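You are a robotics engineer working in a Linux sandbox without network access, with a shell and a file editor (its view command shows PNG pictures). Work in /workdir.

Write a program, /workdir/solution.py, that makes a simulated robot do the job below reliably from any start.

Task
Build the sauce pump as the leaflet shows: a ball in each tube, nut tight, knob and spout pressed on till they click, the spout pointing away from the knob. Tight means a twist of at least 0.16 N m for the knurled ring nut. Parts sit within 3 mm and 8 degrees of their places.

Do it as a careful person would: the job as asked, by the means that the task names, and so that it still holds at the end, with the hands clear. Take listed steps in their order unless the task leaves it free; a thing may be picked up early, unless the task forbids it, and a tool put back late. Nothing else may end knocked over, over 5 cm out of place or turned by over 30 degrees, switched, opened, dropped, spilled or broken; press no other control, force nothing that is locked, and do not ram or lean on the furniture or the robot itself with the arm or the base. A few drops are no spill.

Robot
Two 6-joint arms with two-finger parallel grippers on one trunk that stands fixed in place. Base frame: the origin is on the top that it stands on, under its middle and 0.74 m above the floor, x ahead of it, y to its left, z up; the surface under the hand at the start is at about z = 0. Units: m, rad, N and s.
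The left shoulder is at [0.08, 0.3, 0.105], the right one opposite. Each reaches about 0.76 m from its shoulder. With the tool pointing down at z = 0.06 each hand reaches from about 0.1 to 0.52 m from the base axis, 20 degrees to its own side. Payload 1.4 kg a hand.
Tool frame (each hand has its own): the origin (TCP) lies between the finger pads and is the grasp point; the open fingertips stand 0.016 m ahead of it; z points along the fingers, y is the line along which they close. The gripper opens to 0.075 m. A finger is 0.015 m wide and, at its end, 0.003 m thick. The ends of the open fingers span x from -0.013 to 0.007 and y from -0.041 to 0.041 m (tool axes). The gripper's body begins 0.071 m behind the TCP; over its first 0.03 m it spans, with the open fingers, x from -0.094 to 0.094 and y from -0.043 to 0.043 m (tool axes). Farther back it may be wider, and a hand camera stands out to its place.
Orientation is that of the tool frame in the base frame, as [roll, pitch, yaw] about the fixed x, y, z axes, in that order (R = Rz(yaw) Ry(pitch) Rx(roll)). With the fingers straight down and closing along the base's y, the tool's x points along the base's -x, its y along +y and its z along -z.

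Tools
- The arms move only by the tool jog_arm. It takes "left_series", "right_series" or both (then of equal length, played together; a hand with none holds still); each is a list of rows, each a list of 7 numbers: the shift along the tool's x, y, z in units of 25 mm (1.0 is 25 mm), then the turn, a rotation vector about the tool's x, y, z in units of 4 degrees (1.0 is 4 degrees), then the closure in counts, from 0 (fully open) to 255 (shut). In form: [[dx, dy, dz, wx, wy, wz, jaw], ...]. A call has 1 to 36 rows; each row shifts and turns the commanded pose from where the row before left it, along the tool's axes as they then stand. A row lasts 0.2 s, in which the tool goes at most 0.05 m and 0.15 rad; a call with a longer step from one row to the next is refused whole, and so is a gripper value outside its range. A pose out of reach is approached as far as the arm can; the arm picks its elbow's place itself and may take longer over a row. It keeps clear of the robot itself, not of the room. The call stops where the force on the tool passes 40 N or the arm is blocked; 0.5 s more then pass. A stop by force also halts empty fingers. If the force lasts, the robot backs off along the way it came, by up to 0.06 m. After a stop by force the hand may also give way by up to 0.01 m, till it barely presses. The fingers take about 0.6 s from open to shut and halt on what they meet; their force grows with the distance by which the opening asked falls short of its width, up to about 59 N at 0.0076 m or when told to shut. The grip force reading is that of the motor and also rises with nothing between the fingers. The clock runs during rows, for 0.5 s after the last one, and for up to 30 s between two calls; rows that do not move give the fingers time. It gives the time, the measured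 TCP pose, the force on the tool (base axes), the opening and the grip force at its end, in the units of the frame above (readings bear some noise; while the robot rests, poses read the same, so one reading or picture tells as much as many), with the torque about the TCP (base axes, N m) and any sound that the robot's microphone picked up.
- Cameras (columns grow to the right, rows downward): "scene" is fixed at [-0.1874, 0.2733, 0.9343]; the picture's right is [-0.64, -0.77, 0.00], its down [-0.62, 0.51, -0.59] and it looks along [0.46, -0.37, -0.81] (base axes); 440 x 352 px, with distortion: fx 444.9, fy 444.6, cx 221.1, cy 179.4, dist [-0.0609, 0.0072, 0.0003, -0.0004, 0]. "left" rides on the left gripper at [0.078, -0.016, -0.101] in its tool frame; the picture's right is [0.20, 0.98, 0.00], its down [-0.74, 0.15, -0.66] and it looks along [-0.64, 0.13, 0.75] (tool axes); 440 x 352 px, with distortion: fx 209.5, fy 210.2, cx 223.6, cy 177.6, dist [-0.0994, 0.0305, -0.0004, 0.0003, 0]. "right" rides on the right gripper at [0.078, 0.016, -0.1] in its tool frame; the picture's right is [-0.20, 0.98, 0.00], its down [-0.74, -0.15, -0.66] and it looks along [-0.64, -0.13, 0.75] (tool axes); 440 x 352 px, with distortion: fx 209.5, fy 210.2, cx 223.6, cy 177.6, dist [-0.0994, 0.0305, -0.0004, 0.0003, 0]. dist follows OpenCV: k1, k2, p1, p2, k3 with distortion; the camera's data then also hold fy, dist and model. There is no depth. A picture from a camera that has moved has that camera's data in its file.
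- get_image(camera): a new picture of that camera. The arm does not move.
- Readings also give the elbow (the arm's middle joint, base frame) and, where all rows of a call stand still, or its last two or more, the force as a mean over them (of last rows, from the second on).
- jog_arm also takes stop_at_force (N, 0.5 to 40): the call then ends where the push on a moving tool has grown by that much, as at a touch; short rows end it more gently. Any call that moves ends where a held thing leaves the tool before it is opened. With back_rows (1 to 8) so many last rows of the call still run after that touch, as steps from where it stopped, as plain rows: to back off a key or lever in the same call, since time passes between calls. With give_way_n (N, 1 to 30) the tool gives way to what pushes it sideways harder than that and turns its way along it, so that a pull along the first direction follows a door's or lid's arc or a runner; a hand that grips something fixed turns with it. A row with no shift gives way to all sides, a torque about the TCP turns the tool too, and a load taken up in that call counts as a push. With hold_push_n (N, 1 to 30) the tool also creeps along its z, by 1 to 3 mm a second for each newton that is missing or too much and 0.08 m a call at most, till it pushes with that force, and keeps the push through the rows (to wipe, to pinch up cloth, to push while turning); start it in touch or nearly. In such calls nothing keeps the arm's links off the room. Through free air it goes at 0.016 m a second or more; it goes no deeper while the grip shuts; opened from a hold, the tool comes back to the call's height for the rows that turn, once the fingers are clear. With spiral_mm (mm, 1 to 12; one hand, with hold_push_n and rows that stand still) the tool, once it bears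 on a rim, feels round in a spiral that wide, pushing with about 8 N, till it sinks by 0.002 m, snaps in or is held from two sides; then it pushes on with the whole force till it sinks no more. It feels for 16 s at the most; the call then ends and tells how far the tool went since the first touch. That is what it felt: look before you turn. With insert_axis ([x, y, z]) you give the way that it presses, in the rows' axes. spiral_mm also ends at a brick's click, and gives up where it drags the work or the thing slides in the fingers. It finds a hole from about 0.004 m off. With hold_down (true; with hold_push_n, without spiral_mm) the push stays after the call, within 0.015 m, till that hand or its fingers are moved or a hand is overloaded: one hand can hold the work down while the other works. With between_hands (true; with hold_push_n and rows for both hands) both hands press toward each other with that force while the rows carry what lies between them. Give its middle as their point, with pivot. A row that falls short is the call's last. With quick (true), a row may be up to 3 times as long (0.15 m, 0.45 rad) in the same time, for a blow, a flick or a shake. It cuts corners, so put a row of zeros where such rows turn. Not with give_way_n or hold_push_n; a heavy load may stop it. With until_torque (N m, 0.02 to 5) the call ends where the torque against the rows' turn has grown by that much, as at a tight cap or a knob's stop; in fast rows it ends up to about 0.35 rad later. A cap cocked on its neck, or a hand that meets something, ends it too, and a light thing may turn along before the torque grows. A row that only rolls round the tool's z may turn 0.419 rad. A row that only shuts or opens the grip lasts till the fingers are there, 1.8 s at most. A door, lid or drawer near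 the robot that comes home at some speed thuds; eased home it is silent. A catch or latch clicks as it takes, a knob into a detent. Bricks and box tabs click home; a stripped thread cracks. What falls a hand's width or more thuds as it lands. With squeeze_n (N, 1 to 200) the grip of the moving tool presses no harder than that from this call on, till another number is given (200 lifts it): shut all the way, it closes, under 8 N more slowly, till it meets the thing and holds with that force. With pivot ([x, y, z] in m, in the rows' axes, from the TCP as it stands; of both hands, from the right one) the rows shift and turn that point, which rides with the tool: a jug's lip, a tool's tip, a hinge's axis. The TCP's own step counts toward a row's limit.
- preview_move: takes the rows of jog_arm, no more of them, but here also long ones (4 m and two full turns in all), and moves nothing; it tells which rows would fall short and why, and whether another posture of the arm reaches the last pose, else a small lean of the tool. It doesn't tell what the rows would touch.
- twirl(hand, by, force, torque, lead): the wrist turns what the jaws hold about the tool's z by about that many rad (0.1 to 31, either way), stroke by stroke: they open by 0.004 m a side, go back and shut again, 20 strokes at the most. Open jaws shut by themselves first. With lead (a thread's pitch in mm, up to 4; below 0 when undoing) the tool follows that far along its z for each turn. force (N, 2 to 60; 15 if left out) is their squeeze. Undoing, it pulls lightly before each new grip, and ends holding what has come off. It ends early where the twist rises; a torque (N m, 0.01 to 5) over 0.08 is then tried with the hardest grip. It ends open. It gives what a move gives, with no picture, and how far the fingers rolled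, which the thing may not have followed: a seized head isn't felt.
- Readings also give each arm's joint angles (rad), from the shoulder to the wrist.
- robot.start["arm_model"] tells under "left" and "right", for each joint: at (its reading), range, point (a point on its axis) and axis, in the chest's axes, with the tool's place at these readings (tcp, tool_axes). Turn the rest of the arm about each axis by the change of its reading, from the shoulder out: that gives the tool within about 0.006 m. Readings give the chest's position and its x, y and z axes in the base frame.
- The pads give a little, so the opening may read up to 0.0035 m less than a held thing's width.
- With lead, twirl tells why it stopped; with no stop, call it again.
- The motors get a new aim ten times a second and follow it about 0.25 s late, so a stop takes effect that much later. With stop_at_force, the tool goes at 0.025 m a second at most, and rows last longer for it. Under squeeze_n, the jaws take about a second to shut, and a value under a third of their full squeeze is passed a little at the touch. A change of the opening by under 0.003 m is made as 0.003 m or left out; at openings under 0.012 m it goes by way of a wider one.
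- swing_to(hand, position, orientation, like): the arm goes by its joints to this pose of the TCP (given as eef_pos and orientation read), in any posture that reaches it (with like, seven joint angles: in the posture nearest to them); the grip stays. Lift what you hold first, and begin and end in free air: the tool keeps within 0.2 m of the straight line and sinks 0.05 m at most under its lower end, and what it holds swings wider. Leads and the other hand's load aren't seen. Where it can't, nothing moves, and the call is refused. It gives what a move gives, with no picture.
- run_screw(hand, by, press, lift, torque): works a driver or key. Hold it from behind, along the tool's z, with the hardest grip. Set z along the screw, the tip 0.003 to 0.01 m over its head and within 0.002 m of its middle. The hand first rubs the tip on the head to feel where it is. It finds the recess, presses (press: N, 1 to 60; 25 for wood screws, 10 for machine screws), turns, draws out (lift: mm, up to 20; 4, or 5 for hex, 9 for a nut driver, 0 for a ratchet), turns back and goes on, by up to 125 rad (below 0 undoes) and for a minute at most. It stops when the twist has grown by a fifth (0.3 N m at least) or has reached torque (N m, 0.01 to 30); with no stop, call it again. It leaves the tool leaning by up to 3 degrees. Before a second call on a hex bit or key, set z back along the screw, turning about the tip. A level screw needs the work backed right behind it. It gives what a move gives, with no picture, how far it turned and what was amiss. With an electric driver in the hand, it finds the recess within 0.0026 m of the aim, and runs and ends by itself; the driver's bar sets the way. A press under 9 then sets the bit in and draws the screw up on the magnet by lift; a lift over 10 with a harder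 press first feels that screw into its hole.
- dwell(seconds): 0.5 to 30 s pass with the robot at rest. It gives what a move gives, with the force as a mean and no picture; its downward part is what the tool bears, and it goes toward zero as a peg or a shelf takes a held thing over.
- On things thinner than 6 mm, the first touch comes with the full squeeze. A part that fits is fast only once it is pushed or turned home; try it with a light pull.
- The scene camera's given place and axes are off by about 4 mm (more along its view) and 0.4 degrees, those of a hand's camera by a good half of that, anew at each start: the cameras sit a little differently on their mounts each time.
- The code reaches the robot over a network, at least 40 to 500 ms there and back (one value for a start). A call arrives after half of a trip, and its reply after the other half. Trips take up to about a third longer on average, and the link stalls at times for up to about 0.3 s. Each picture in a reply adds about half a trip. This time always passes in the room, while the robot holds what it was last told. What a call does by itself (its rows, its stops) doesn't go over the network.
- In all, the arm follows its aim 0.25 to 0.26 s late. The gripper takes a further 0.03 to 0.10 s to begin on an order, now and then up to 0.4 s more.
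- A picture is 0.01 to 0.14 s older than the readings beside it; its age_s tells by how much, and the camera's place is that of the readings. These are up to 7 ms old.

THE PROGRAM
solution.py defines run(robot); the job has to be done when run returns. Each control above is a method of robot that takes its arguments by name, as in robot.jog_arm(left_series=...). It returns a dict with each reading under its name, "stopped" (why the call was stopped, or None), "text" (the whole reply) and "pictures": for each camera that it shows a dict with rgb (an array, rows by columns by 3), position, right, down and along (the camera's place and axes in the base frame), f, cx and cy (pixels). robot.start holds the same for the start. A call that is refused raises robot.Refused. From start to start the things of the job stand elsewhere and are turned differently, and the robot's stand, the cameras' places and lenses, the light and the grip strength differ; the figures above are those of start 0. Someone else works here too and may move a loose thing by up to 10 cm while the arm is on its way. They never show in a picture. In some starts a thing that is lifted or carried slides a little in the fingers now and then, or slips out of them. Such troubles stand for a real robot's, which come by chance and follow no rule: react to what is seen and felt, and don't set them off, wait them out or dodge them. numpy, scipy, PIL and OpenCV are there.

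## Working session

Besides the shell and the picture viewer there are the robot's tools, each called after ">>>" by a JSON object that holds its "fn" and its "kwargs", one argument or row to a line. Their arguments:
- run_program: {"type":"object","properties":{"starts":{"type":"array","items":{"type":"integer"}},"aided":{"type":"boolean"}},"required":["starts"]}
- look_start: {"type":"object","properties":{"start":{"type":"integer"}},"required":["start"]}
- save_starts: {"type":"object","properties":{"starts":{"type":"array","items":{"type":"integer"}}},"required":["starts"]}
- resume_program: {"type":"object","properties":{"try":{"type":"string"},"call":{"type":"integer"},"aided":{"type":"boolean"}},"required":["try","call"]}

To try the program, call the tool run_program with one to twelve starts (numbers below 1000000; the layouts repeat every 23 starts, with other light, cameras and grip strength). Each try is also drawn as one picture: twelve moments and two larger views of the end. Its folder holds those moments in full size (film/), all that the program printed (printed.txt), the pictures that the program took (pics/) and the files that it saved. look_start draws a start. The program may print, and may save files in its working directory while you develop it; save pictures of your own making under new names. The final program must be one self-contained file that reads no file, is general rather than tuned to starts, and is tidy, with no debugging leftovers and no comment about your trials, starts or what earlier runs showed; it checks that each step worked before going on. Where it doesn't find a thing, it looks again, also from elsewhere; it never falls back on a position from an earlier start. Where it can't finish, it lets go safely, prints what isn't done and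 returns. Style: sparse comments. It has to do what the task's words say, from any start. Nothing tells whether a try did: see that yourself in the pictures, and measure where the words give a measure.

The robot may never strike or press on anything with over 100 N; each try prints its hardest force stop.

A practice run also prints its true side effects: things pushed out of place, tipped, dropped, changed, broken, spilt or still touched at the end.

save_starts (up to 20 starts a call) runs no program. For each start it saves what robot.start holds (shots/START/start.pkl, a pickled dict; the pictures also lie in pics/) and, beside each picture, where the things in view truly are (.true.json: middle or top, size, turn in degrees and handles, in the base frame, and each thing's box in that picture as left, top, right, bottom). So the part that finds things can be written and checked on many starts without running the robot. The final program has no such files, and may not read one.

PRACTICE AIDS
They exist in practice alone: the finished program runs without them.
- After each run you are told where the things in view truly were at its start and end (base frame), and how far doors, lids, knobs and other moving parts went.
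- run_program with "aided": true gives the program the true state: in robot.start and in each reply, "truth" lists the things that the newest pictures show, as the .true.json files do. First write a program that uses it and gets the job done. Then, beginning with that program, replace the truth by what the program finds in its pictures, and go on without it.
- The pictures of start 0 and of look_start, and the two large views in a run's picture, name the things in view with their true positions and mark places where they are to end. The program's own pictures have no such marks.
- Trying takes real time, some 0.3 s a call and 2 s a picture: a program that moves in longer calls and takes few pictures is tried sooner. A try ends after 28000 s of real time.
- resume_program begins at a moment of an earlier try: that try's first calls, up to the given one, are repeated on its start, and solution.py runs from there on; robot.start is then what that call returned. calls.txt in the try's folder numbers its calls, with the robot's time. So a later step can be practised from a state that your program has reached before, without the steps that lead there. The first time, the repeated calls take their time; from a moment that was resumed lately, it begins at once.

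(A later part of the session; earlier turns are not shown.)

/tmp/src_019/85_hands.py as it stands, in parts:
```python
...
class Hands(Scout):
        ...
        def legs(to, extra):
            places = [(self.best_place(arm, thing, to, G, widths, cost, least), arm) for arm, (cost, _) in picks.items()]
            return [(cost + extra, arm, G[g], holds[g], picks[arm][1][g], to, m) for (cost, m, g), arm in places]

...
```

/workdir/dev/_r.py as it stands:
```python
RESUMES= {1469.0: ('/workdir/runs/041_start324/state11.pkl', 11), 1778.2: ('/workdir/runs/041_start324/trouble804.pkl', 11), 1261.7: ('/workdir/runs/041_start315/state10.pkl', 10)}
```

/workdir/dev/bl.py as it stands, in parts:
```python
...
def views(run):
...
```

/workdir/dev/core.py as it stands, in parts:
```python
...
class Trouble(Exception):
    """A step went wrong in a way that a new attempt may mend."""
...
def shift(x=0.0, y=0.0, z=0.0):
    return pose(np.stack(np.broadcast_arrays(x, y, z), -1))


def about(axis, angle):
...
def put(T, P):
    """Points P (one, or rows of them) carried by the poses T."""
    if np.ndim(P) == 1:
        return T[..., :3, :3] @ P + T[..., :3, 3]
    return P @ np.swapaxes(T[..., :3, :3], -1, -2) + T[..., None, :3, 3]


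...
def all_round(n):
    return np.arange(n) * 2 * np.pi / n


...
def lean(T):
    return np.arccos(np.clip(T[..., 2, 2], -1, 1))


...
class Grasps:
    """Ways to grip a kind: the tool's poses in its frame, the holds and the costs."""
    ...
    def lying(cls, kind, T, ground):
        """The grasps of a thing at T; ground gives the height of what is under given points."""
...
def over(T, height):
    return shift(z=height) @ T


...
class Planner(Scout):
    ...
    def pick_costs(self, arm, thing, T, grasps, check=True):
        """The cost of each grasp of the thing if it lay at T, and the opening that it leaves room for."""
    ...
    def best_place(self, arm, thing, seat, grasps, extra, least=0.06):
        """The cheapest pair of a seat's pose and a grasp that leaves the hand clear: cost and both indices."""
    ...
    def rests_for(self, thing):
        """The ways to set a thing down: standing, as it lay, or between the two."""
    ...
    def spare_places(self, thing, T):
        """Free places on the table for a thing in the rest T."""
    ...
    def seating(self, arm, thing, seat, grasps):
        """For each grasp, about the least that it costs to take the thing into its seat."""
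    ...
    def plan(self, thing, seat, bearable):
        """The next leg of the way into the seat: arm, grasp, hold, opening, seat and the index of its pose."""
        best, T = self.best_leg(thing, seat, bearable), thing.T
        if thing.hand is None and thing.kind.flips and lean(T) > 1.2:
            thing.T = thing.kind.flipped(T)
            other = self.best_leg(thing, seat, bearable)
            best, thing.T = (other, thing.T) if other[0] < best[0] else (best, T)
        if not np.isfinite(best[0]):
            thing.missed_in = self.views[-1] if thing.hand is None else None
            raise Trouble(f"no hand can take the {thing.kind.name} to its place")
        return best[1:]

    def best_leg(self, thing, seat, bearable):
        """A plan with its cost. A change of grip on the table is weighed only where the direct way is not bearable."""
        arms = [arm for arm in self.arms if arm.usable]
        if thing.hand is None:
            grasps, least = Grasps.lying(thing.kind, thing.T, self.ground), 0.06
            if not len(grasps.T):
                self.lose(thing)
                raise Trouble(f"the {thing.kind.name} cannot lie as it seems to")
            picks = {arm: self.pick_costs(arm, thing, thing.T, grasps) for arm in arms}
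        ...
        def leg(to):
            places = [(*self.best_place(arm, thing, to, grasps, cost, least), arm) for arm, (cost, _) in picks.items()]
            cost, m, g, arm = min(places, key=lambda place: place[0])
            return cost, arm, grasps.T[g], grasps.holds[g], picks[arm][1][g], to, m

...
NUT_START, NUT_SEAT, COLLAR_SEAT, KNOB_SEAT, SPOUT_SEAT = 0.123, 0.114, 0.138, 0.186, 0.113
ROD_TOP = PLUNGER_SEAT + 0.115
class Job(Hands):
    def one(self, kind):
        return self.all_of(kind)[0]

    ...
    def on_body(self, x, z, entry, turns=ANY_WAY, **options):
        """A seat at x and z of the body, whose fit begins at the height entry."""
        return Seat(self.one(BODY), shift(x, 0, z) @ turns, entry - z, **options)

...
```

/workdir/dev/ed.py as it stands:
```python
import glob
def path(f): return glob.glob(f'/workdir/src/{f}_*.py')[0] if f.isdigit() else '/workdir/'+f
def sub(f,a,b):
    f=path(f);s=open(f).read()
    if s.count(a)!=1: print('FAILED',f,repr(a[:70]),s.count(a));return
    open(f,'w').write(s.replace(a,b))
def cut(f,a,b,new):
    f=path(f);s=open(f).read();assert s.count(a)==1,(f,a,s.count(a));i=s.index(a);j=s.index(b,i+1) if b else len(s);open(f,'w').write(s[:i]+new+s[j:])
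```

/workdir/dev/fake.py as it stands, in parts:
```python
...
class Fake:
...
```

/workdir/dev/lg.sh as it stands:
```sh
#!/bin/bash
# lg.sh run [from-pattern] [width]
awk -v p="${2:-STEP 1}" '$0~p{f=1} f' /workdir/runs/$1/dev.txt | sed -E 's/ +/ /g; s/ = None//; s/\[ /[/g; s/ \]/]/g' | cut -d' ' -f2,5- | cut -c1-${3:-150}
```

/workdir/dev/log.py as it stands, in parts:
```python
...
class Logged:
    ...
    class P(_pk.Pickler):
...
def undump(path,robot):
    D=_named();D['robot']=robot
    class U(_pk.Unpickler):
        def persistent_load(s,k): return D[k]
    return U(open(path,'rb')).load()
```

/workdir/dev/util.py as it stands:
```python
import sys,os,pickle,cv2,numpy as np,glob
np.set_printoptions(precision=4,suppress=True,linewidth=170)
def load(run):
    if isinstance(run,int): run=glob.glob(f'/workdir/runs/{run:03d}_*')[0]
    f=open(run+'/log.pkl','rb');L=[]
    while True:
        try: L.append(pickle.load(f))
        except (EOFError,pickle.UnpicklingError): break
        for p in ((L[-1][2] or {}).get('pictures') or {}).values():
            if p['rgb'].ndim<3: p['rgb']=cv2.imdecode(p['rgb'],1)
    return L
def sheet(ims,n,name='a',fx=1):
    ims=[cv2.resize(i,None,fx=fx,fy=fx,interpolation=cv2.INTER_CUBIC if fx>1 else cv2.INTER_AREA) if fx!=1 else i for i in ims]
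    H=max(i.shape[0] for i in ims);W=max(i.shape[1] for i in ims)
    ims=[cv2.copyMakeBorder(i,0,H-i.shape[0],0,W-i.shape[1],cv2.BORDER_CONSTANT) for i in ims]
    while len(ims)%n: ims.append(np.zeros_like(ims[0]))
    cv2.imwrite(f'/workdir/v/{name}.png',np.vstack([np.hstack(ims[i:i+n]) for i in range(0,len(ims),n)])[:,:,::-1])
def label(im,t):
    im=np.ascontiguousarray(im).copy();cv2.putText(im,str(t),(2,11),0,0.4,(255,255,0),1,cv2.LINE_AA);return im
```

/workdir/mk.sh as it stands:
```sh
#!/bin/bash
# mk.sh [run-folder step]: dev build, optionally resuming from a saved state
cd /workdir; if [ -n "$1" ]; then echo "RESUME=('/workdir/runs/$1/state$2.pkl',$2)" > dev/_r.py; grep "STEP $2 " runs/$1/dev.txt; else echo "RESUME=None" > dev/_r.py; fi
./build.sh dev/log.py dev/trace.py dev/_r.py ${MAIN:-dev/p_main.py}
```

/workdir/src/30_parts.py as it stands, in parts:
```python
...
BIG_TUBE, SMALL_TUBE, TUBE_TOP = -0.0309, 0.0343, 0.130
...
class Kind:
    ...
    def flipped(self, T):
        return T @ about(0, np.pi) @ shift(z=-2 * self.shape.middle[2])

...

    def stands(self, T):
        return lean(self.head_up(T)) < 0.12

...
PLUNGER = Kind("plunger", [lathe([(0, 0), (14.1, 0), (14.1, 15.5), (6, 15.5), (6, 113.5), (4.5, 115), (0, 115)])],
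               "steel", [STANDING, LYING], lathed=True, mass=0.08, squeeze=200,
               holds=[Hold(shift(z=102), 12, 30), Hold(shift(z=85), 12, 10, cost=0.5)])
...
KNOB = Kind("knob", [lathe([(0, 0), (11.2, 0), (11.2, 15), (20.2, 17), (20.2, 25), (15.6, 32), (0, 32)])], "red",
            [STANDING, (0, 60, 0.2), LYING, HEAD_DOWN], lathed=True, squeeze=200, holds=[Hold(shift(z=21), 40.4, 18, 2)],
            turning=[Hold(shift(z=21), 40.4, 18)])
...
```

```bash
cd /workdir; dev/lg.sh 045_start324 "STEP 11" 170 | head -70
```

```text
0 ==== STEP 11 knob clicked on
1 plan knob seat 6 = (left T[0.1 -0.4 23.8]l142y-74 . 0.060 seat 21) T[0.1 -0.4 23.8]l142y-74
1 > pick left knob T[0.1 -0.4 23.8]l142y-74 . 0.060
4 look left knob leaf+93 boar+67 croc+46 P46
4 !! pick the knob has moved
4 TROUBLE the knob has moved
5 > look_over knob T[366. -3.1 10.6]l52y-177
7 REFIT knob 0.30>0.40 [0.4 -0.7 -1.5 -2.7 -2. 1.7]
7 look left knob = True leaf+90 boar+63 croc+41 lid+57 plun+48 nut+53 coll+44 coll+44 P51
7 look_over knob T[366. -3.1 10.6]l52y-177 = True
7 best_guess knob . knob (. 0.015) = (0.466 0.503 T[362. 12.9 2.2]l0y116 0.000)
7 reconsider knob = True
7 plan knob seat 6 = (left T[2.4 1.4 21.7]l150y30 . 0.060 seat 6) T[2.4 1.4 21.7]l150y30
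7 > pick left knob T[2.4 1.4 21.7]l150y30 . 0.060
9 look left knob = True leaf+85 boar+67 croc+35 knob+59/2.5mm P35
9 reconsider knob = False
10 reach T[348.6 20.1 41.6]l150y146 0.002 miss [0. -0.7 1.1] bias [0. 0. 0. 0. 0. 0.]
11 look left knob = True leaf+75 boar+60 croc+32 knob+66/0.2mm P32
14 reach T[357.7 13.9 22.7]l150y146 0.001 miss [0.5 -0.4 0.6] bias [-1. -1. -5. -1. 4. -1.]
15 look left knob = True boar+61 knob+64/0.5mm P18
16 set_jaw 0 200 w 40.3
18 look left knob = True leaf+84 croc+31 knob+78/0.4mm P31 held T[7.8 -0. 20.4]l150y34
18 plan knob seat 20 = (left T[2.9 1.6 21.5]l150y30 . 0.000 seat 6) T[2.9 1.6 21.5]l150y30
18 > lower left seat 6
20 look left knob = True leaf+95 croc+41 lid+48 body+41 plun+60 nut+61 coll+23 knob+72/0.2mm P48 held T[7.7 0. 20.5]l150y34
24 reach T[460.7 119.7 231.]l150y160 0.001 miss [0.1 0.2 3.5] bias [0. -6. 10. -8. 1. -1.]
25 look left knob = True leaf+94 croc+45 lid+45 body+40 plun+45 nut+64 coll+26 knob+66/0.1mm P47 held T[7.7 0.1 20.3]l150y34
29 reach T[460.6 119.8 230.8]l150y160 0.001 miss [1.5 0.9 -1.5] bias [-3. -4. -12. 6. -1. -4.]
30 look left knob = True leaf+95 croc+50 lid+43 body+35 plun+52 nut+62 coll+21 knob+59/0.2mm P45 held T[7.8 0.1 20.2]l150y34
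34 reach T[460.6 119.9 230.6]l150y160 0.001 miss [-0.3 0.7 2.5] bias [-1. -5. 8. -9. -0. -1.]
35 look left knob = True leaf+93 croc+49 lid+42 body+40 plun+66 nut+61 coll+17 knob+68/0.1mm P45 held T[7.7 0.2 20.2]l150y34
35 > sink left seat 6 0.003 0.003
35 height left seat 6 = 0.013
36 height left seat 6 = 0.010
37 wiggle left T[460.4 119.9 224.8]l150y160 0.002 0 0 2
37 height left seat 6 = 0.002
37 sink left seat 6 0.003 0.003 = True
37 > sink left seat 6 0 0.006
37 height left seat 6 = 0.002
38 height left seat 6 = -0.000
38 sink left seat 6 0 0.006 = True
38 > release left 0.052
39 set_jaw 0.052 w 52.2
41 look left knob = True leaf+94 croc+39 lid+52 body+32 plun+36 nut+62 coll+25 knob+67/2.5mm P51
41 presence . knob . = 0.628
41 round_grip knob T[462.6 118.7 194.]l0y0 -0.000 = (left . .) T[-1.7 0.4 20.]l150y165 1 0.0
43 look left knob = True leaf+96 croc+41 lid+53 body+31 plun+45 nut+64 coll+23 knob+66/0.8mm P51
45 reach T[460.2 119.4 214.3]l150y165 0.002 miss [0.8 -0.1 -1.1] bias [-2. -6. 6. -4. -0. -3.]
46 look left knob = True leaf+95 croc+52 lid+53 body+35 plun+60 nut+65 coll+26 knob+62/0.4mm P52
50 reach T[459.8 119.5 214.4]l150y165 0.002 miss [0.3 -0.4 3.5] bias [-2. -9. 10. -8. -1. -4.]
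51 look left knob = True leaf+95 croc+52 lid+52 body+34 plun+56 nut+64 coll+26 knob+65/0.2mm P52
55 reach T[459.7 119.6 214.5]l150y165 0.002 miss [1.5 -0.3 2.5] bias [-3. -11. 12. -9. -1. -4.]
56 look left knob = True leaf+95 croc+47 lid+52 body+32 plun+56 nut+62 coll+32 coll+32 knob+61/0.1mm P52
57 set_jaw 0 200 w 40.6
57 > press left
63 TEXT None ['heard: snap']
64 > release left 0.060
65 set_jaw 0.060 w 60.5
66 truth crock [0.491, 0.14] [0.0, 0.11] y-137 t0 | body [0.49, 0.14] [0.008, 0.138] y40 t0 | plunger [0.466, 0.12] [0.09, 0.205] y137 t0 | lid [0.49, 0.138] [0.11, 0.128
66 ==== STEP 12 spout turned and clicked on
67 plan spout seat 6 = (left T[-0. 2.4 15.6]l105y90 . 0.050 seat 14) T[-0. 2.4 15.6]l105y90
67 > pick left spout T[-0. 2.4 15.6]l105y90 . 0.050
69 look left spout = True spou+50/0.2mm P0
69 reconsider spout = False
70 reach T[276.3 319.6 40.4]l149y-61 0.002 miss [1.1 0.5 1.1] bias [0. 0. 0. 0. 0. 0.]
71 look left spout = True spou+48/0.5mm P0
72 reach T[276.3 319.6 40.4]l149y-61 0.002 miss [0.1 0.2 1.] bias [0. 0. 0. 0. 0. 0.]
73 look left spout = True spou+48/0.2mm P0
76 reach T[282. 309.6 21.6]l149y-61 0.001 miss [0.1 0.1 0.2] bias [-2. 6. -6. -3. -4. -6.]
77 REFIT spout 0.46>0.56 [0.1 -0.2 -0.9 1.5 1.7 -0.4]
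```

```bash
cd /workdir && dev/lg.sh 046_start324 "STEP 11" 170 | grep -E "plan|TROUBLE|release|set_jaw|reconsider|best_guess|locate" | head -90
```

```text
1 plan knob seat 6 = (left T[1.6 -6. 14.2]l30y-75 . 0.060 spare 6) T[1.6 -6. 14.2]l30y-75
3 best_guess knob . knob (. 0.015) = (0.391 0.463 T[477.9 377.8 32.5]l180y-58 0.000)
3 reconsider knob = False
9 set_jaw 0 200 w 40.6
11 plan knob seat 20 = (left T[2. -7.3 14.]l30y-75 . 0.000 spare 15) T[2. -7.3 14.]l30y-75
21 > release left 0.044
22 set_jaw 0.044 w 44.5
24 set_jaw 0.060 w 60.5
26 plan knob seat 8 = (left T[1.5 -5.5 15.1]l30y-75 . 0.060 spare 144) T[1.5 -5.5 15.1]l30y-75
28 best_guess knob . knob (. 0.015) = (0.395 0.449 T[450.9 372. 32.8]l180y-152 0.000)
28 reconsider knob = False
35 set_jaw 0 200 w 40.3
37 plan knob seat 20 = (left T[1.7 -6.3 14.1]l30y-75 . 0.000 spare 135) T[1.7 -6.3 14.1]l30y-75
47 > release left 0.044
48 set_jaw 0.044 w 44.2
50 set_jaw 0.060 w 60.2
52 plan knob seat 10 = (left T[1.5 -5.7 14.8]l30y-75 . 0.060 spare 49) T[1.5 -5.7 14.8]l30y-75
54 best_guess knob . knob (. 0.015) = (0.409 0.546 T[420.3 441. 32.4]l180y-122 0.000)
54 reconsider knob = False
60 set_jaw 0 200 w 40.3
62 plan knob seat 20 = (left T[2.1 -7.8 14.7]l30y-75 . 0.000 spare 91) T[2.1 -7.8 14.7]l30y-75
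71 > release left 0.044
72 set_jaw 0.044 w 44.2
74 set_jaw 0.060 w 60.2
76 plan knob seat 12 = (left T[-0. -5.8 14.9]l30y-90 . 0.060 spare 37) T[-0. -5.8 14.9]l30y-90
78 best_guess knob . knob (. 0.015) = (0.415 0.452 T[468.6 317. 33.6]l180y-55 0.000)
78 reconsider knob = False
84 set_jaw 0 200 w 41.0
86 plan knob seat 20 = (left T[0. -5.7 14.1]l30y-90 . 0.000 spare 61) T[0. -5.7 14.1]l30y-90
95 > release left 0.044
96 set_jaw 0.044 w 43.8
98 set_jaw 0.060 w 59.8
100 TROUBLE the knob does not come into a good grip
100 plan knob seat 6 = (left T[-4.2 -4.2 14.8]l30y-135 . 0.060 spare 57) T[-4.2 -4.2 14.8]l30y-135
102 best_guess knob . knob (. 0.015) = (0.394 0.532 T[446.3 444.4 33.3]l180y144 0.000)
102 reconsider knob = False
108 set_jaw 0 200 w 41.0
110 plan knob seat 20 = (left T[-4.4 -4.4 13.4]l29y-135 . 0.000 spare 135) T[-4.4 -4.4 13.4]l29y-135
119 > release left 0.044
120 set_jaw 0.044 w 43.8
122 set_jaw 0.060 w 59.8
124 plan knob seat 8 = (left T[1.8 -1. 13.4]l30y150 . 0.060 spare 18) T[1.8 -1. 13.4]l30y150
126 best_guess knob . knob (. 0.015) = (0.366 0.541 T[434.9 375.1 2.8]l32y46 0.200)
126 reconsider knob = False
136 set_jaw 0 200 w 40.6
138 plan knob seat 20 = (left T[2.1 -1.4 14.2]l30y150 . 0.000 spare 79) T[2.1 -1.4 14.2]l30y150
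147 > release left 0.044
148 set_jaw 0.044 w 44.5
150 set_jaw 0.060 w 60.5
152 plan knob seat 10 = (left T[-4.1 1.1 17.7]l30y165 . 0.060 spare 6) T[-4.1 1.1 17.7]l30y165
154 best_guess knob . knob (. 0.015) = (0.395 0.515 T[362.1 233.7 33.3]l180y80 0.000)
154 reconsider knob = False
174 set_jaw 0 200 w 40.6
176 plan knob seat 20 = (left T[-3.3 0.8 15.9]l32y165 . 0.000 spare 30) T[-3.3 0.8 15.9]l32y165
187 > release left 0.044
188 set_jaw 0.044 w 44.8
190 set_jaw 0.060 w 60.8
192 plan knob seat 12 = (left T[-0. -1.8 13.8]l30y90 . 0.060 spare 9) T[-0. -1.8 13.8]l30y90
194 best_guess knob . knob (. 0.015) = (0.343 0.659 T[449.4 306. 34.2]l180y110 0.000)
194 reconsider knob = False
205 set_jaw 0 200 w 41.3
207 plan knob seat 20 = (left T[-0.1 -1.9 14.2]l29y90 . 0.000 spare 132) T[-0.1 -1.9 14.2]l29y90
216 > release left 0.044
217 set_jaw 0.044 w 44.2
219 set_jaw 0.060 w 60.2
221 TROUBLE the knob does not come into a good grip
221 plan knob seat 6 = (left T[-1.3 -4.7 16.6]l30y-105 . 0.060 spare 91) T[-1.3 -4.7 16.6]l30y-105
223 best_guess knob . knob (. 0.015) = (0.456 0.544 T[372.7 414.8 33.8]l180y-23 0.000)
223 reconsider knob = False
231 set_jaw 0 200 w 40.6
233 plan knob seat 20 = (left T[-1.6 -5.9 15.]l30y-105 . 0.000 spare 2) T[-1.6 -5.9 15.]l30y-105
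244 > release left 0.044
245 set_jaw 0.044 w 44.8
247 set_jaw 0.060 w 60.8
249 plan knob seat 8 = (left T[-0. -5.7 15.2]l30y-90 . 0.060 spare 146) T[-0. -5.7 15.2]l30y-90
251 best_guess knob . knob (. 0.015) = (0.403 0.483 T[500.4 315.6 33.7]l180y63 0.000)
251 reconsider knob = False
256 set_jaw 0 200 w 41.0
258 plan knob seat 20 = (left T[-0. -7.3 14.6]l29y-90 . 0.000 spare 11) T[-0. -7.3 14.6]l29y-90
267 > release left 0.044
268 set_jaw 0.044 w 44.2
270 set_jaw 0.060 w 60.2
272 plan knob seat 10 = (left T[2.6 1.5 13.8]l38y-150 . 0.060 spare 130) T[2.6 1.5 13.8]l38y-150
274 best_guess knob . knob (. 0.015) = (0.388 0.683 T[390. 437.5 35.3]l180y61 0.000)
274 reconsider knob = False
286 set_jaw 0 200 w 41.3
288 plan knob seat 20 = (left T[2.5 1.3 14.9]l37y-150 . 0.000 spare 135) T[2.5 1.3 14.9]l37y-150
304 > release left 0.044
305 set_jaw 0.044 w 44.2
307 set_jaw 0.060 w 59.8
```

```bash
cd /workdir && cat dev/tt.py; dev/py tt.py 046_start324 knob 8 30; dev/lg.sh 046_start324 "STEP 11" 170 | sed -n 14,40p
```

```text
"""tt.py run name from to : truth of a thing over the calls"""
from util import *
log=load('/workdir/runs/'+sys.argv[1]);last=None
for n in range(int(sys.argv[3]),min(int(sys.argv[4]),len(log))):
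    for o in log[n][2].get('truth') or []:
        if sys.argv[2] in o['name'] and log[n][2].get('pictures'):
            s=f"{o['centre']} {o['foot_top_z']} y{o['yaw']} t{o['tilt']}"
            if s!=last: print(n,s)
            last=s
8 [0.481, 0.379, 0.016] [0.0, 0.032] y112.0 t180
11 [0.48, 0.38, 0.043] [0.026, 0.059] y112.0 t180
13 [0.449, 0.371, 0.046] [0.029, 0.062] y99.0 t179
15 [0.45, 0.373, 0.042] [0.025, 0.058] y100.0 t179
19 [0.45, 0.374, 0.022] [0.006, 0.039] y99.0 t180
26 [0.45, 0.374, 0.016] [0.0, 0.032] y97.0 t180
11 > lower left spare 15
13 look left knob = True croc+67 lid+45 knob+53/0.1mm P62 held T[-13.6 -0.2 -8.3]l30y77
14 reach T[442.9 371.4 44.1]l150y175 0.002 miss [0.5 -0.2 0.4] bias [0. -1. -1. -1. -0. -1.]
15 look left knob = True croc+71 lid+35 knob+43/0.1mm P64 held T[-13.7 -0.2 -8.2]l30y77
18 reach T[442.8 371.4 23.2]l150y175 0.002 miss [-0.2 -0.3 -1.4] bias [0. -1. -11. 1. 0. -1.]
19 look left knob = True croc+81 knob+37/0.1mm P81 held T[-13.6 -0.2 -8.2]l30y77
19 > sink left spare 15 0 0.003
19 height left spare 15 = 0.007
20 height left spare 15 = 0.006
20 sink left spare 15 0 0.003 = True
20 > sink left spare 15 0 0.006
20 height left spare 15 = 0.006
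21 height left spare 15 = 0.004
21 sink left spare 15 0 0.006 = True
21 > release left 0.044
22 set_jaw 0.044 w 44.5
24 set_jaw 0.060 w 60.5
26 look left knob = True croc+64 lid+52 knob+47/2.5mm P58
26 plan knob seat 8 = (left T[1.5 -5.5 15.1]l30y-75 . 0.060 spare 144) T[1.5 -5.5 15.1]l30y-75
26 > pick left knob T[1.5 -5.5 15.1]l30y-75 . 0.060
28 look left knob = True croc+67 lid+61 knob+47/0.2mm P63
28 best_guess knob . knob (. 0.015) = (0.395 0.449 T[450.9 372. 32.8]l180y-152 0.000)
28 reconsider knob = False
29 reach T[432.9 373.8 36.5]l148y174 0.002 miss [1.1 -0.7 0.5] bias [0. -0. -3. 0. 0. -0.]
30 look left knob = True croc+78 knob+40/0.5mm P78
31 reach T[444.1 372.7 18.]l149y174 0.001 miss [0.4 -0.6 -1.] bias [0. -0. -3. 0. 0. -0.]
32 look left knob = True croc+79 knob+34/0.3mm P79
```

```bash
cd /workdir && cat dev/pl.py; cat dev/log.py; dev/lg.sh 044_start324 "STEP 11" 170 | grep -E "plan|TROUBLE|release|set_jaw|reconsider|best_guess|locate" | head -20
```

```text
"""offline dry run of the job with the truth in place of pictures"""
from rp import *
from fake import Fake
import sys,time,traceback
class J(Job):
    def look(s,arm,focus=None): s.views.append(None);return True
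    def sight(s,arm,t): s.views.append(None);return True
    def grip(s,arm,thing,G,hold):
        arm.jaw=255*(1-hold.width/OPEN);arm.width=hold.width;thing.lay,thing.hand,thing.hold,thing.contact,arm.held=thing.T,arm,hold,np.zeros(3),thing;thing.T=inv(G)
    def tube_holds(s,*a): return True
    def share(s,*a): return 1,1
    def refit(s,*a,**k): return False
    def presence(s,*a): return 1
    def hush(s): s.arms[0].heard=''
    def press(s,arm): s.arms[0].heard='snap'
    def inspect(s,t): pass
    def stroke(s,arm,path,tw):
        s.ns=getattr(s,'ns',0)+1;arm.drive(path)
        if s.ns==2: s.one(NUT).T=over(s.one(NUT).T,-.009)
        return s.ns>1,len(path)-1
    def round_grip(s,thing,c,turn):
        arm,h,G=Job.round_grip(s,thing,c,turn);s.note.append(f"R{np.degrees(turn):.0f}"+(f"{arm.name[0]}{180-np.degrees(lean(G[0])):.0f}{'FP'[thing.kind.turning.index(h)]*h.flat}" if arm else 'x'));return arm,h,G
    def round_push(s,thing,c,turn):
        arm,G=Job.round_push(s,thing,c,turn);s.note.append(f"P{np.degrees(turn):.0f}"+(f"{arm.name[0]}{180-np.degrees(lean(G[0])):.0f}" if arm else 'x'));return arm,G
    def locate(s,*a): pass
    def way_to_drag(s,lid):
        arm,W=Job.way_to_drag(s,lid);s.note.append(f"D{arm.name[0]}{180-np.degrees(lean(W[0])):.0f}{put(inv(lid.T)@W[0],.016*UP).round(3)}{arm.solve(W[0]).round(2)}");return arm,W
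    def has_hold(s,arm): return True
    def height(s,*a): return 0
    def touch_up(s,arm,thing,goal,tol): arm.drive(arm.line(goal()))
    def plan(s,thing,seat,b):
        r=Job.plan(s,thing,seat,b)
        if thing.hand is None: s.note.append(f"{r[0].name[0]}{180-np.degrees(lean(r[4].poses()[r[5]]@r[1])):.0f}"+('' if r[4] is seat else '~'))
        return r
def setup(n):
    j=J(Fake(n));j.rim=ConvexHull([[-.05,-.8],[.75,-.8],[.75,.55],[-.05,.55]]).equations;j.note=[]
    for a in j.arms: a.first_view=View(j.robot.start['pictures'][a.name],a,[]);a.usable=True;a.errors[:]=0;a.sag=lambda q:0;a.drive=(lambda a:lambda path,*x,**k:(setattr(a,'goal',np.atleast_2d(path)[-1]),setattr(a,'q',a.goal)))(a);a.set_jaw=(lambda a:lambda o,s=None:(setattr(a,'width',o if s is None else .046),setattr(a,'jaw',255*(1-o/OPEN))))(a);a.aim_known=True
    tr=alltruth(n)
    try: tr=tr+[o for o in pickle.load(open('/workdir/dev/extra.pkl','rb'))[n%23] if not any(p['name']==o['name'] and size(np.subtract(p['centre'],o['centre']))<.004 for p in tr)]
    except Exception: pass
    for o in tr:
        k=KINDS.get(o['name'])
        if k is None: continue
        T=tpose(o)
        if k is BALL: T=shift(*o['centre'][:2],.01*(o['centre'][2]>.012))
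        elif o['tilt']>3:
            R=about(2,np.radians(o['yaw']))@about(*((1,np.radians(o['tilt'])) if k is not SPOUT or o['tilt']<60 else (0,np.radians(o['tilt']))))
            T=shift(*(o['centre']-put(R,k.shape.middle)))@R;T=over(T,max(0,-put(T,k.corners)[:,2].min()))
        j.add(k,T,resting(.001))
    if not j.all_of(LEAFLET): j.add(LEAFLET,shift(.637,-.093)@about(2,np.radians(-75)),resting(.001))
    return j
if __name__=='__main__':
  for n in map(int,sys.argv[1:]):
    j=setup(n);t0=time.time();out=[]
    for name,step in j.steps()[1:]:
        j.note=[]
        try: step()
        except Trouble as e:
            j.note.append('!'+str(e)[4:])
            for a in j.arms:
                if a.held: j.things.remove(a.held);a.held=None
                a.goal=a.q=j.stance(a,0);a.parked=True
        except (ValueError,IndexError) as e: j.note.append('?'+(str(e)[:30] if 'empty' not in str(e) else ''))
        out.append(name[:3]+':'+','.join(j.note))
    print(n,' '.join(out),round(time.time()-t0),flush=True)

import pickle as _pk, time as _time, traceback as _tb, os as _os
np.set_printoptions(precision=3,suppress=True,linewidth=200)
class Logged:
    def __init__(s,robot):
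        s.r=robot; s.start=robot.start; s.Refused=robot.Refused; s.f=open('log.pkl','wb'); s.n=0; s.t=0; s.truth={}; s.put('start',{},robot.start)
    def put(s,n,a,r):
        s.t=r.get('time',s.t)
        if r.get('pictures') and r.get('truth') is not None: s.last=r['truth']
        r=dict(r); r['pictures']={k:{**p,'rgb':cv2.imencode('.png',np.asarray(p['rgb'],np.uint8)[:(400 if k=='scene' else ROWS)])[1]} for k,p in (r.get('pictures') or {}).items()}
        _pk.dump((n,a,r),s.f); s.f.flush()
    def __getattr__(s,n):
        def f(**a):
            r=getattr(s.r,n)(**a); s.n+=1; s.put(n,a,r); return r
        return f
KINDS={'sauce crock':CROCK,'pump body':BODY,'plunger':PLUNGER,'pump lid':LID,'knurled ring nut':NUT,'portion collar':COLLAR,'pump knob':KNOB,'valve ball':BALL,'parts board':BOARD,'leaflet':LEAFLET,'pump spring':SPRING,'pump spout':SPOUT}
def tpose(o): return shift(*o['centre'][:2],o['foot_top_z'][0])@about(2,np.radians(o['yaw']))
def _named():
    D={k:v for k,v in globals().items() if isinstance(v,(type,Kind,Shape))}
    for k,v in list(D.items()):
        if isinstance(v,Kind):
            D[k+'.shape']=v.shape
            for i,h in enumerate([*v.holds,*v.turning]): D[f'{k}.h{i}']=h
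    for k in ('FINGERS','STOUT_FINGERS'):
        for i,h in enumerate(globals()[k]): D[f'{k}{i}']=h
    return D
def dump(job,path):
    ids={id(v):k for k,v in _named().items() if not(isinstance(v,type) and v.__module__!=Kind.__module__)};ids[id(job.robot)]='robot'
    class P(_pk.Pickler):
        def persistent_id(s,o): return ids.get(id(o))
    views,job.views=job.views,job.views[-2:]
    with open(path,'wb') as f: P(f).dump(job)
    job.views=views
def undump(path,robot):
    D=_named();D['robot']=robot
    class U(_pk.Unpickler):
        def persistent_load(s,k): return D[k]
    return U(open(path,'rb')).load()
1 plan knob seat 6 = (left T[1.6 -6. 14.2]l30y-75 . 0.060 spare 6) T[1.6 -6. 14.2]l30y-75
3 best_guess knob . knob (. 0.015) = (0.415 0.464 T[477.3 377.6 32.8]l180y-103 0.000)
3 reconsider knob = False
14 set_jaw 0 200 w 40.6
16 plan knob seat 20 = (left T[1.9 -7. 13.5]l30y-75 . 0.000 spare 55) T[1.9 -7. 13.5]l30y-75
26 > release left 0.060
27 set_jaw 0.060 w 60.5
29 plan knob seat 8 = (left T[1.4 -5.3 15.6]l30y-75 . 0.060 spare 125) T[1.4 -5.3 15.6]l30y-75
31 best_guess knob . knob (. 0.015) = (0.403 0.484 T[472.5 367.8 32.9]l180y-102 0.000)
31 reconsider knob = False
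42 set_jaw 0 200 w 40.3
44 plan knob seat 20 = (left T[1.8 -6.5 14.4]l30y-75 . 0.000 spare 40) T[1.8 -6.5 14.4]l30y-75
52 > release left 0.060
53 set_jaw 0.060 w 60.5
55 plan knob seat 10 = (left T[2.7 1.6 13.6]l38y-150 . 0.060 spare 77) T[2.7 1.6 13.6]l38y-150
57 best_guess knob . knob (. 0.015) = (0.399 0.669 T[432.4 395.5 35.5]l180y34 0.000)
57 reconsider knob = False
65 set_jaw 0 200 w 41.0
67 plan knob seat 20 = (left T[2.8 1.4 13.3]l36y-150 . 0.000 spare 55) T[2.8 1.4 13.3]l36y-150
87 > release left 0.060
```

```bash
cd /workdir && cat dev/py dev/rp.py dev/fake.py | head -70; cat > dev/kp.py <<'P'
from rp import *
from fake import Fake
j=undump('/workdir/runs/041_start324/trouble804.pkl',Fake(324%23))
k=j.one(KNOB);print(k.T.round(3),k.hand)
if k.hand is None:
    k.T=shift(.48,.379,.032)@about(0,np.pi)
seat=j.on_body(BIG_TUBE, KNOB_SEAT + 0.001, ROD_TOP, guide=j.one(PLUNGER))
def mk(T): return shift(*-put(T, KNOB.shape.middle)[:2], -put(T, KNOB.corners)[:, 2].min()) @ T
for a0,targets in ((180,(60,70,75,80,90)),(60,(0,)),(90,(0,20,60))):
  k.T=shift(.48,.379)@mk(about(0,np.radians(a0)))
  gr=Grasps.lying(KNOB,k.T,j.ground);picks={arm:j.pick_costs(arm,k,k.T,gr) for arm in j.arms}
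  print(a0,'direct',[j.best_place(arm,k,seat,gr,c)[0] for arm,(c,_) in picks.items()])
  for a in targets:
    sp=j.spare_places(k,mk(about(0,np.radians(a))))
    for arm,(c,_) in picks.items():
        v,m,g=j.best_place(arm,k,sp,gr,c)
        if np.isfinite(v): print(a0,a,arm.name,round(v,1),'pick lean',180-np.degrees(lean(k.T@gr.T[g])).round(),'place',180-np.degrees(lean(sp.T[m]@gr.T[g])).round())
P
dev/py dev/kp.py 2>&1 | tail -30
```

```text
#!/bin/bash
cd /workdir/dev; OMP_NUM_THREADS=1 OPENBLAS_NUM_THREADS=1 PYTHONPATH=/workdir/dev:$PYTHONPATH exec python "$@"
"""offline replay helpers"""
from util import *
import core as C, json
from core import *
exec(open('/workdir/dev/log.py').read())
class Stub:
    def __init__(s,L): s.start=L[0][2]; s.next=None
    def get_image(s,camera): return s.next
def alltruth(n):
    D={}
    for f in glob.glob(f'/workdir/shots/{n%23}/pics/*.true.json'):
        t=json.load(open(f))
        for o in (t if isinstance(t,list) else t['things']): D[(o['name'],tuple(o['centre']))]=o
    return list(D.values())
def logtruth(L):
    D={}
    for n,a,r in L:
        for o in r.get('truth') or []:
            k=o['name']
            if k in KINDS and not any(p['name']==k and size(np.subtract(p['centre'],o['centre']))<.004 for p in D.values()): D[len(D)]=o
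    return list(D.values())
def replay(L,room,upto=None):
    for i,(n,a,r) in enumerate(L[:upto]):
        if n=='get_image' and a['camera']!='scene':
            room.robot.next=r
            v=room.photograph(room.arms[a['camera']=='right']); v.i=i
            yield v
        elif n in('jog_arm','swing_to'):
            for arm in room.arms:
                if arm.name+'_series' in a or a.get('hand')==arm.name: arm.read(r)
def overlay(v,things,fx=2,col=(255,0,255),T=None):
    im=cv2.resize(v.rgb,None,fx=fx,fy=fx,interpolation=cv2.INTER_CUBIC)
    sol=[(t.kind.shape,t.where()) if hasattr(t,'kind') else t for t in things]
    for k,(sh,T) in enumerate(sol):
        i=v.visible_edges(sh,T,[s for j,s in enumerate(sol) if j!=k])
        P=put(T,sh.P[i]);uv=v.project(P);uv=uv[v.sees(uv)]
        for u in ((uv+.5)*fx-.5).round().astype(int):
            if 0<=u[1]<im.shape[0] and 0<=u[0]<im.shape[1]: im[u[1],u[0]]=col
    return im
ORD=[CROCK,BOARD,LEAFLET,KNOB,BODY,LID,NUT,COLLAR,PLUNGER,SPRING,SPOUT,BALL]
def calibrated(path):
    L=load(path);room=Room(Stub(L));tr=logtruth(L)
    for o in tr:
        if o['tilt']<3 and KINDS[o['name']] not in (SPRING,BALL): room.add(KINDS[o['name']],tpose(o),resting(.0005,.006))
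    V=[]
    for v in replay(L,room):
        if not any(w.arm is v.arm for w in V): room.sight_fingers(v)
        v.res=room.observe(v,room.things)
        V.append(v)
    return room,V,tr
"""kinematic stand-in for the robot, to catch errors before a real run"""
from util import *
import core as C, json
from scipy.spatial.transform import Rotation as Ro
class Fake:
    class Refused(Exception): pass
    def __init__(s,n):
        s.start=pickle.load(open(f'/workdir/shots/{n}/start.pkl','rb'));s.t=0;s.w={}
        D=[]
        for f in glob.glob(f'/workdir/shots/{n}/pics/*.true.json'):
            t=json.load(open(f));D+=t if isinstance(t,list) else t['things']
        s.start['truth']=s.truth=D;s.T={};s.M={}
        for h in ('left','right'):
            s.T[h]=C.pose(s.start[h+'_eef_pos'],Ro.from_euler('xyz',s.start[h+'_orientation']).as_matrix());s.M[h]=C.inv(s.T[h])@C.seen_pose(s.start['pictures'][h]);s.w[h]=.075
    def rep(s):
        r=dict(stopped=None,text='',time=s.t,pictures={})
        for h,T in s.T.items(): r.update({h+'_eef_pos':T[:3,3].tolist(),h+'_orientation':Ro.from_matrix(T[:3,:3]).as_euler('xyz').tolist(),h+'_gripper_width':s.w[h],h+'_wrist_torque':[0,0,0],h+'_joint angles':[0]*7})
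        return r
python3.13: can't open file '/workdir/dev/dev/kp.py': [Errno 2] No such file or directory
```

```bash
cd /workdir && dev/py kp.py 2>&1 | tail -30
```

```text
[[-0.373  0.928  0.004  0.478]
 [ 0.928  0.373  0.003  0.378]
 [ 0.001  0.005 -1.     0.032]
 [ 0.     0.     0.     1.   ]] None
180 direct [inf, inf]
180 90 left 6.5 pick lean 45.0 place 47.0
60 direct [np.float64(2.859684560962368), inf]
60 0 left 2.1 pick lean 22.0 place 38.0
90 direct [np.float64(5.810357093933452), inf]
90 20 left 2.9 pick lean 22.0 place 48.0
90 60 left 1.1 pick lean 8.0 place 23.0
```

```bash
cd /workdir && cat >> dev/kp.py <<'P'
k.T=shift(.48,.379,.032)@about(0,np.pi)
for rest in j.rests_for(k):
    print('rest',np.degrees(lean(rest)).round())
    again=Grasps.lying(KNOB,rest,lambda P:0*P[...,2]);print(len(again.T),[j.seating(a,k,seat,again).min() for a in j.arms])
r=j.best_leg(k,seat,6);print(r[0],np.degrees(lean(r[2])),np.degrees(lean(r[5].T[r[6]])))
P
dev/py kp.py 2>&1 | tail -10
```

```text
90 60 left 1.1 pick lean 8.0 place 23.0
rest 0.0
288 [np.float64(1.9375483844705501), np.float64(inf)]
rest 180.0
96 [np.float64(inf), np.float64(inf)]
rest 60.0
106 [np.float64(1.9375483844705508), np.float64(9.332426675154018)]
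rest 90.0
100 [np.float64(2.451907808650978), np.float64(9.33242667515402)]
10.650995796784093 45.000000000000014 90.0
```

```bash
cd /workdir && cat > dev/kp.py <<'P'
from rp import *
from fake import Fake
j=undump('/workdir/runs/041_start324/trouble804.pkl',Fake(324%23))
k=j.one(KNOB)
def mk(T): return shift(*-put(T, KNOB.shape.middle)[:2], -put(T, KNOB.corners)[:, 2].min()) @ T
for yw in range(0,360,60):
  k.T=shift(.48,.379)@about(2,np.radians(yw))@mk(about(0,np.pi))
  gr=Grasps.lying(KNOB,k.T,j.ground);picks={arm:j.pick_costs(arm,k,k.T,gr) for arm in j.arms}
  out=[]
  for a in (60,70,75,80,90):
   for fall in (0,.006):
    sp=j.spare_places(k,over(mk(about(0,np.radians(a))),fall))
    for arm,(c,_) in picks.items():
        v,m,g=j.best_place(arm,k,sp,gr,c)
        if np.isfinite(v): out.append(f"{a}/{fall*1000:.0f}:{v:.1f}({180-np.degrees(lean(k.T@gr.T[g])):.0f},{180-np.degrees(lean(sp.T[m]@gr.T[g])):.0f})")
  print(yw,*out)
P
dev/py kp.py 2>&1 | tail -10; sed -n '/def obstacles/,/return clearance/p' src/70_room.py
```

```text
0 90/0:6.6(45,47) 90/6:4.9(45,47)
60
120
180 90/0:6.7(45,47) 90/6:4.8(30,69)
240 90/0:4.0(45,45) 90/6:4.2(45,45)
300 90/0:4.1(45,45) 90/6:4.1(45,45)
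    def obstacles(self, arm, moved=None, parked=False):
        """A function that gives the clearance of the arm and its load at rows of joint readings.

        moved: other poses for some of the things, or None for those that are to be left out.
        parked: whether the other arm will have been parked by then.
        """
        poses = {t: t.T for t in self.things if t.hand is None} | (moved or {})
        points = [put(T, t.kind.points) for t, T in poses.items() if T is not None]
        tree = cKDTree(np.vstack(points + [[[0, 0, -1]]]), balanced_tree=False)
        other = self.other(arm)
        posture = self.stance(other, PARKING[0]) if parked and other.usable and not other.parked else other.q
        spheres, sizes, n = other.balls(posture, other.width)
        robot = np.vstack([TRUNK, np.c_[spheres, np.maximum(sizes, 0.01) + 0.03][np.r_[:n:9, n:len(sizes)]]])
        robot_tree = cKDTree(robot[:, :3])

        def clearance(q, opening=None, load=None, floor=0.0, tips=0.0):
            """floor: a height to stay above. tips: how much nearer to the ground the fingers may come."""
            centres, radii, fingers = arm.balls(q, max(arm.width, arm.opening()) if opening is None else opening)
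            is_finger = np.arange(len(radii)) < fingers
            radii = radii + 0.005 * ~is_finger + 0.002 * (is_finger & (radii > 0.006))
            upper_arm = size(centres[:, -7:, None] - centres[:, None, [0, fingers // 2, -19, -15]]).min(1)
            shoulder = size(centres[:, :-14] - centres[:, -7:-6]) - radii[:-14] - 0.05
            folded = np.minimum((upper_arm - [0.08, 0.08, 0.08, 0.1]).min(1), shoulder.min(1))
            height = centres[..., 2] - np.maximum(self.ground(centres) - tips * is_finger, np.c_[floor] - tips)
            if load is not None:
                carried = put(arm.frames(q)[3], load)
                centres, radii = np.concatenate([carried, centres], 1), np.r_[np.full(len(load), 0.002), radii]
                height = np.c_[carried[..., 2] - 0.5 * np.c_[floor], height]
            room = np.minimum(tree.query(centres, distance_upper_bound=0.08)[0], self.before_wall(centres))
            far, i = robot_tree.query(centres[:, :-7], 2, distance_upper_bound=0.15)
            far = (far - np.r_[robot[:, 3], 0][i]).min(2) - 0.008
            room[:, :-7] = np.minimum(room[:, :-7], np.minimum(far, height[:, :-7]))
            return np.minimum((room - radii).min(1), folded)

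        return clearance
```

```bash
cd /workdir && dev/py tt.py 046_start324 knob 284 335; dev/lg.sh 046_start324 "STEP 11" 170 | awk '$1>=288' | head -50
```

```text
285 [0.389, 0.438, 0.016] [0.0, 0.032] y138.0 t180
288 [0.388, 0.437, 0.043] [0.027, 0.06] y138.0 t180
290 [0.458, 0.386, 0.054] [0.031, 0.077] y-175.0 t93
293 [0.456, 0.387, 0.046] [0.023, 0.069] y-174.0 t93
298 [0.454, 0.388, 0.027] [0.004, 0.049] y-174.0 t92
300 [0.456, 0.387, 0.027] [0.004, 0.049] y-174.0 t92
309 [0.856, 0.389, 0.021] [-0.003, 0.045] y180.0 t90
288 look left knob = True spou+52 knob+54/0.1mm P0 held T[11.2 -0.1 -10.2]l37y144
288 plan knob seat 20 = (left T[2.5 1.3 14.9]l37y-150 . 0.000 spare 135) T[2.5 1.3 14.9]l37y-150
288 > lower left spare 135
290 look left knob = True knob+45/0.2mm P0 held T[11.1 -0.1 -10.4]l36y144
292 reach T[454.8 379.9 47.3]l107y-35 0.002 miss [-0.2 0.2 0.5] bias [-1. 1. -5. -11. 0. -4.]
293 look left knob = True knob+46/0.1mm P0 held T[11.2 -0.1 -10.5]l36y145
297 reach T[454.8 380. 26.3]l108y-35 0.002 miss [1.9 -0.9 -1.] bias [1. -10. 0. 25. -1. 2.]
298 look left knob = True knob+54/0.1mm P0 held T[11.1 -0.2 -10.6]l36y145
299 reach T[454.8 380. 26.2]l107y-35 0.002 miss [-0.1 1. -1.1] bias [1. -10. 0. 25. -1. 2.]
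300 look left knob = True knob+55/0.0mm P0 held T[11.1 -0.2 -10.6]l36y145
300 > sink left spare 135 0 0.003
300 height left spare 135 = 0.006
301 height left spare 135 = 0.006
301 height left spare 135 = 0.006
302 height left spare 135 = 0.006
302 sink left spare 135 0 0.003 = True
302 > sink left spare 135 0 0.006
302 height left spare 135 = 0.006
303 height left spare 135 = 0.006
303 height left spare 135 = 0.006
304 height left spare 135 = 0.006
304 sink left spare 135 0 0.006 = True
304 > release left 0.044
305 set_jaw 0.044 w 44.2
307 set_jaw 0.060 w 59.8
309 look left knob = False knob-10/4.4mm P0
309 TROUBLE the knob has moved
309 > look_over knob T[460. 365.3 20.1]l90y-175
311 look left knob = False spou+30 knob-1/0.2mm P0
311 look_over knob T[460. 365.3 20.1]l90y-175 = False
311 > locate knob . (. 0.130)
311 best_guess knob . knob (. 0.130) . = (0.000 0.000 None 0.000)
313 look left None spou+35 P0
313 best_guess knob . knob (. 0.130) . = (0.000 0.000 None 0.000)
316 look left None spou+43 P0
316 best_guess knob . knob (. 0.130) . = (0.000 0.000 None 0.000)
319 look left None croc+49 knob-4 spou+39 P49
319 best_guess knob . knob (. 0.130) . = (0.000 0.000 None 0.000)
321 look left None croc+73 knob-6 P73
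321 best_guess knob . knob (. 0.169) . = (0.000 0.000 None 0.000)
323 look left None spou+44 P29
323 best_guess knob . knob (. 0.220) . = (0.000 0.000 None 0.000)
325 look left None boar+65 lid+63 body+55 plun+46 nut+51 coll+62 coll+62 spou+34 P54
325 best_guess knob . knob (. 0.286) . = (0.000 0.000 None 0.000)
327 look left None boar+68 lid+51 nut+47 coll+62 coll+62 spou+38 P43
327 best_guess knob . knob (. 0.371) . = (0.022 0.122 T[833.2 381.4 1.6]l0y-127 0.000)
329 look left None boar+59 croc+37 lid+58 body+50 P53
329 best_guess knob . knob (. 0.483) . = (0.244 0.460 T[858.6 365.1 20.]l90y179 0.200)
329 > look_over knob T[858.6 365.1 20.]l90y179
329 !! look_over no camera gets a view
```

```bash
cd /workdir && cat > /tmp/e1.py <<'P'
from ed import *
cut('85','        best, T = self.best_leg(thing, seat, bearable), thing.T','    def best_leg(', '''        legs = []
        for thing.T in thing.kind.alike(thing.T) if thing.hand is None else [thing.T]:
            legs.append((*self.best_leg(thing, seat, bearable), thing.T))
        cost, *leg, thing.T = min(legs, key=lambda leg: leg[0])
        if not np.isfinite(cost):
            thing.missed_in = self.views[-1] if thing.hand is None else None
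            raise Trouble(f"no hand can take the {thing.kind.name} to its place")
        return tuple(leg)

''')
sub('30','''    def stands(self, T):''','''    def alike(self, T):
        """The poses that look like T but are brought upright in other ways."""
        if self.flips and lean(T) > 1.2:
            return [T, self.flipped(T)]
        return T @ about(2, all_round(6)) if self.lathed and lean(T) > 2.9 else [T]

    def stands(self, T):''')
P
dev/py /tmp/e1.py; ./mk.sh; cat > dev/kp.py <<'P'
from rp import *
from fake import Fake
import time
j=undump('/workdir/runs/041_start324/trouble804.pkl',Fake(324%23))
k=j.one(KNOB);t=time.time()
seat=j.on_body(BIG_TUBE, KNOB_SEAT + 0.001, ROD_TOP, guide=j.one(PLUNGER))
r=j.plan(k,seat,6);print(np.degrees(lean(r[1])),np.degrees(lean(r[4].T[r[5]])),np.degrees(lean(r[4].T[r[5]]@r[1])),time.time()-t)
P
dev/py kp.py
```

```text
45.000000000000014 90.0 135.00000000000003 21.0901095867157
```

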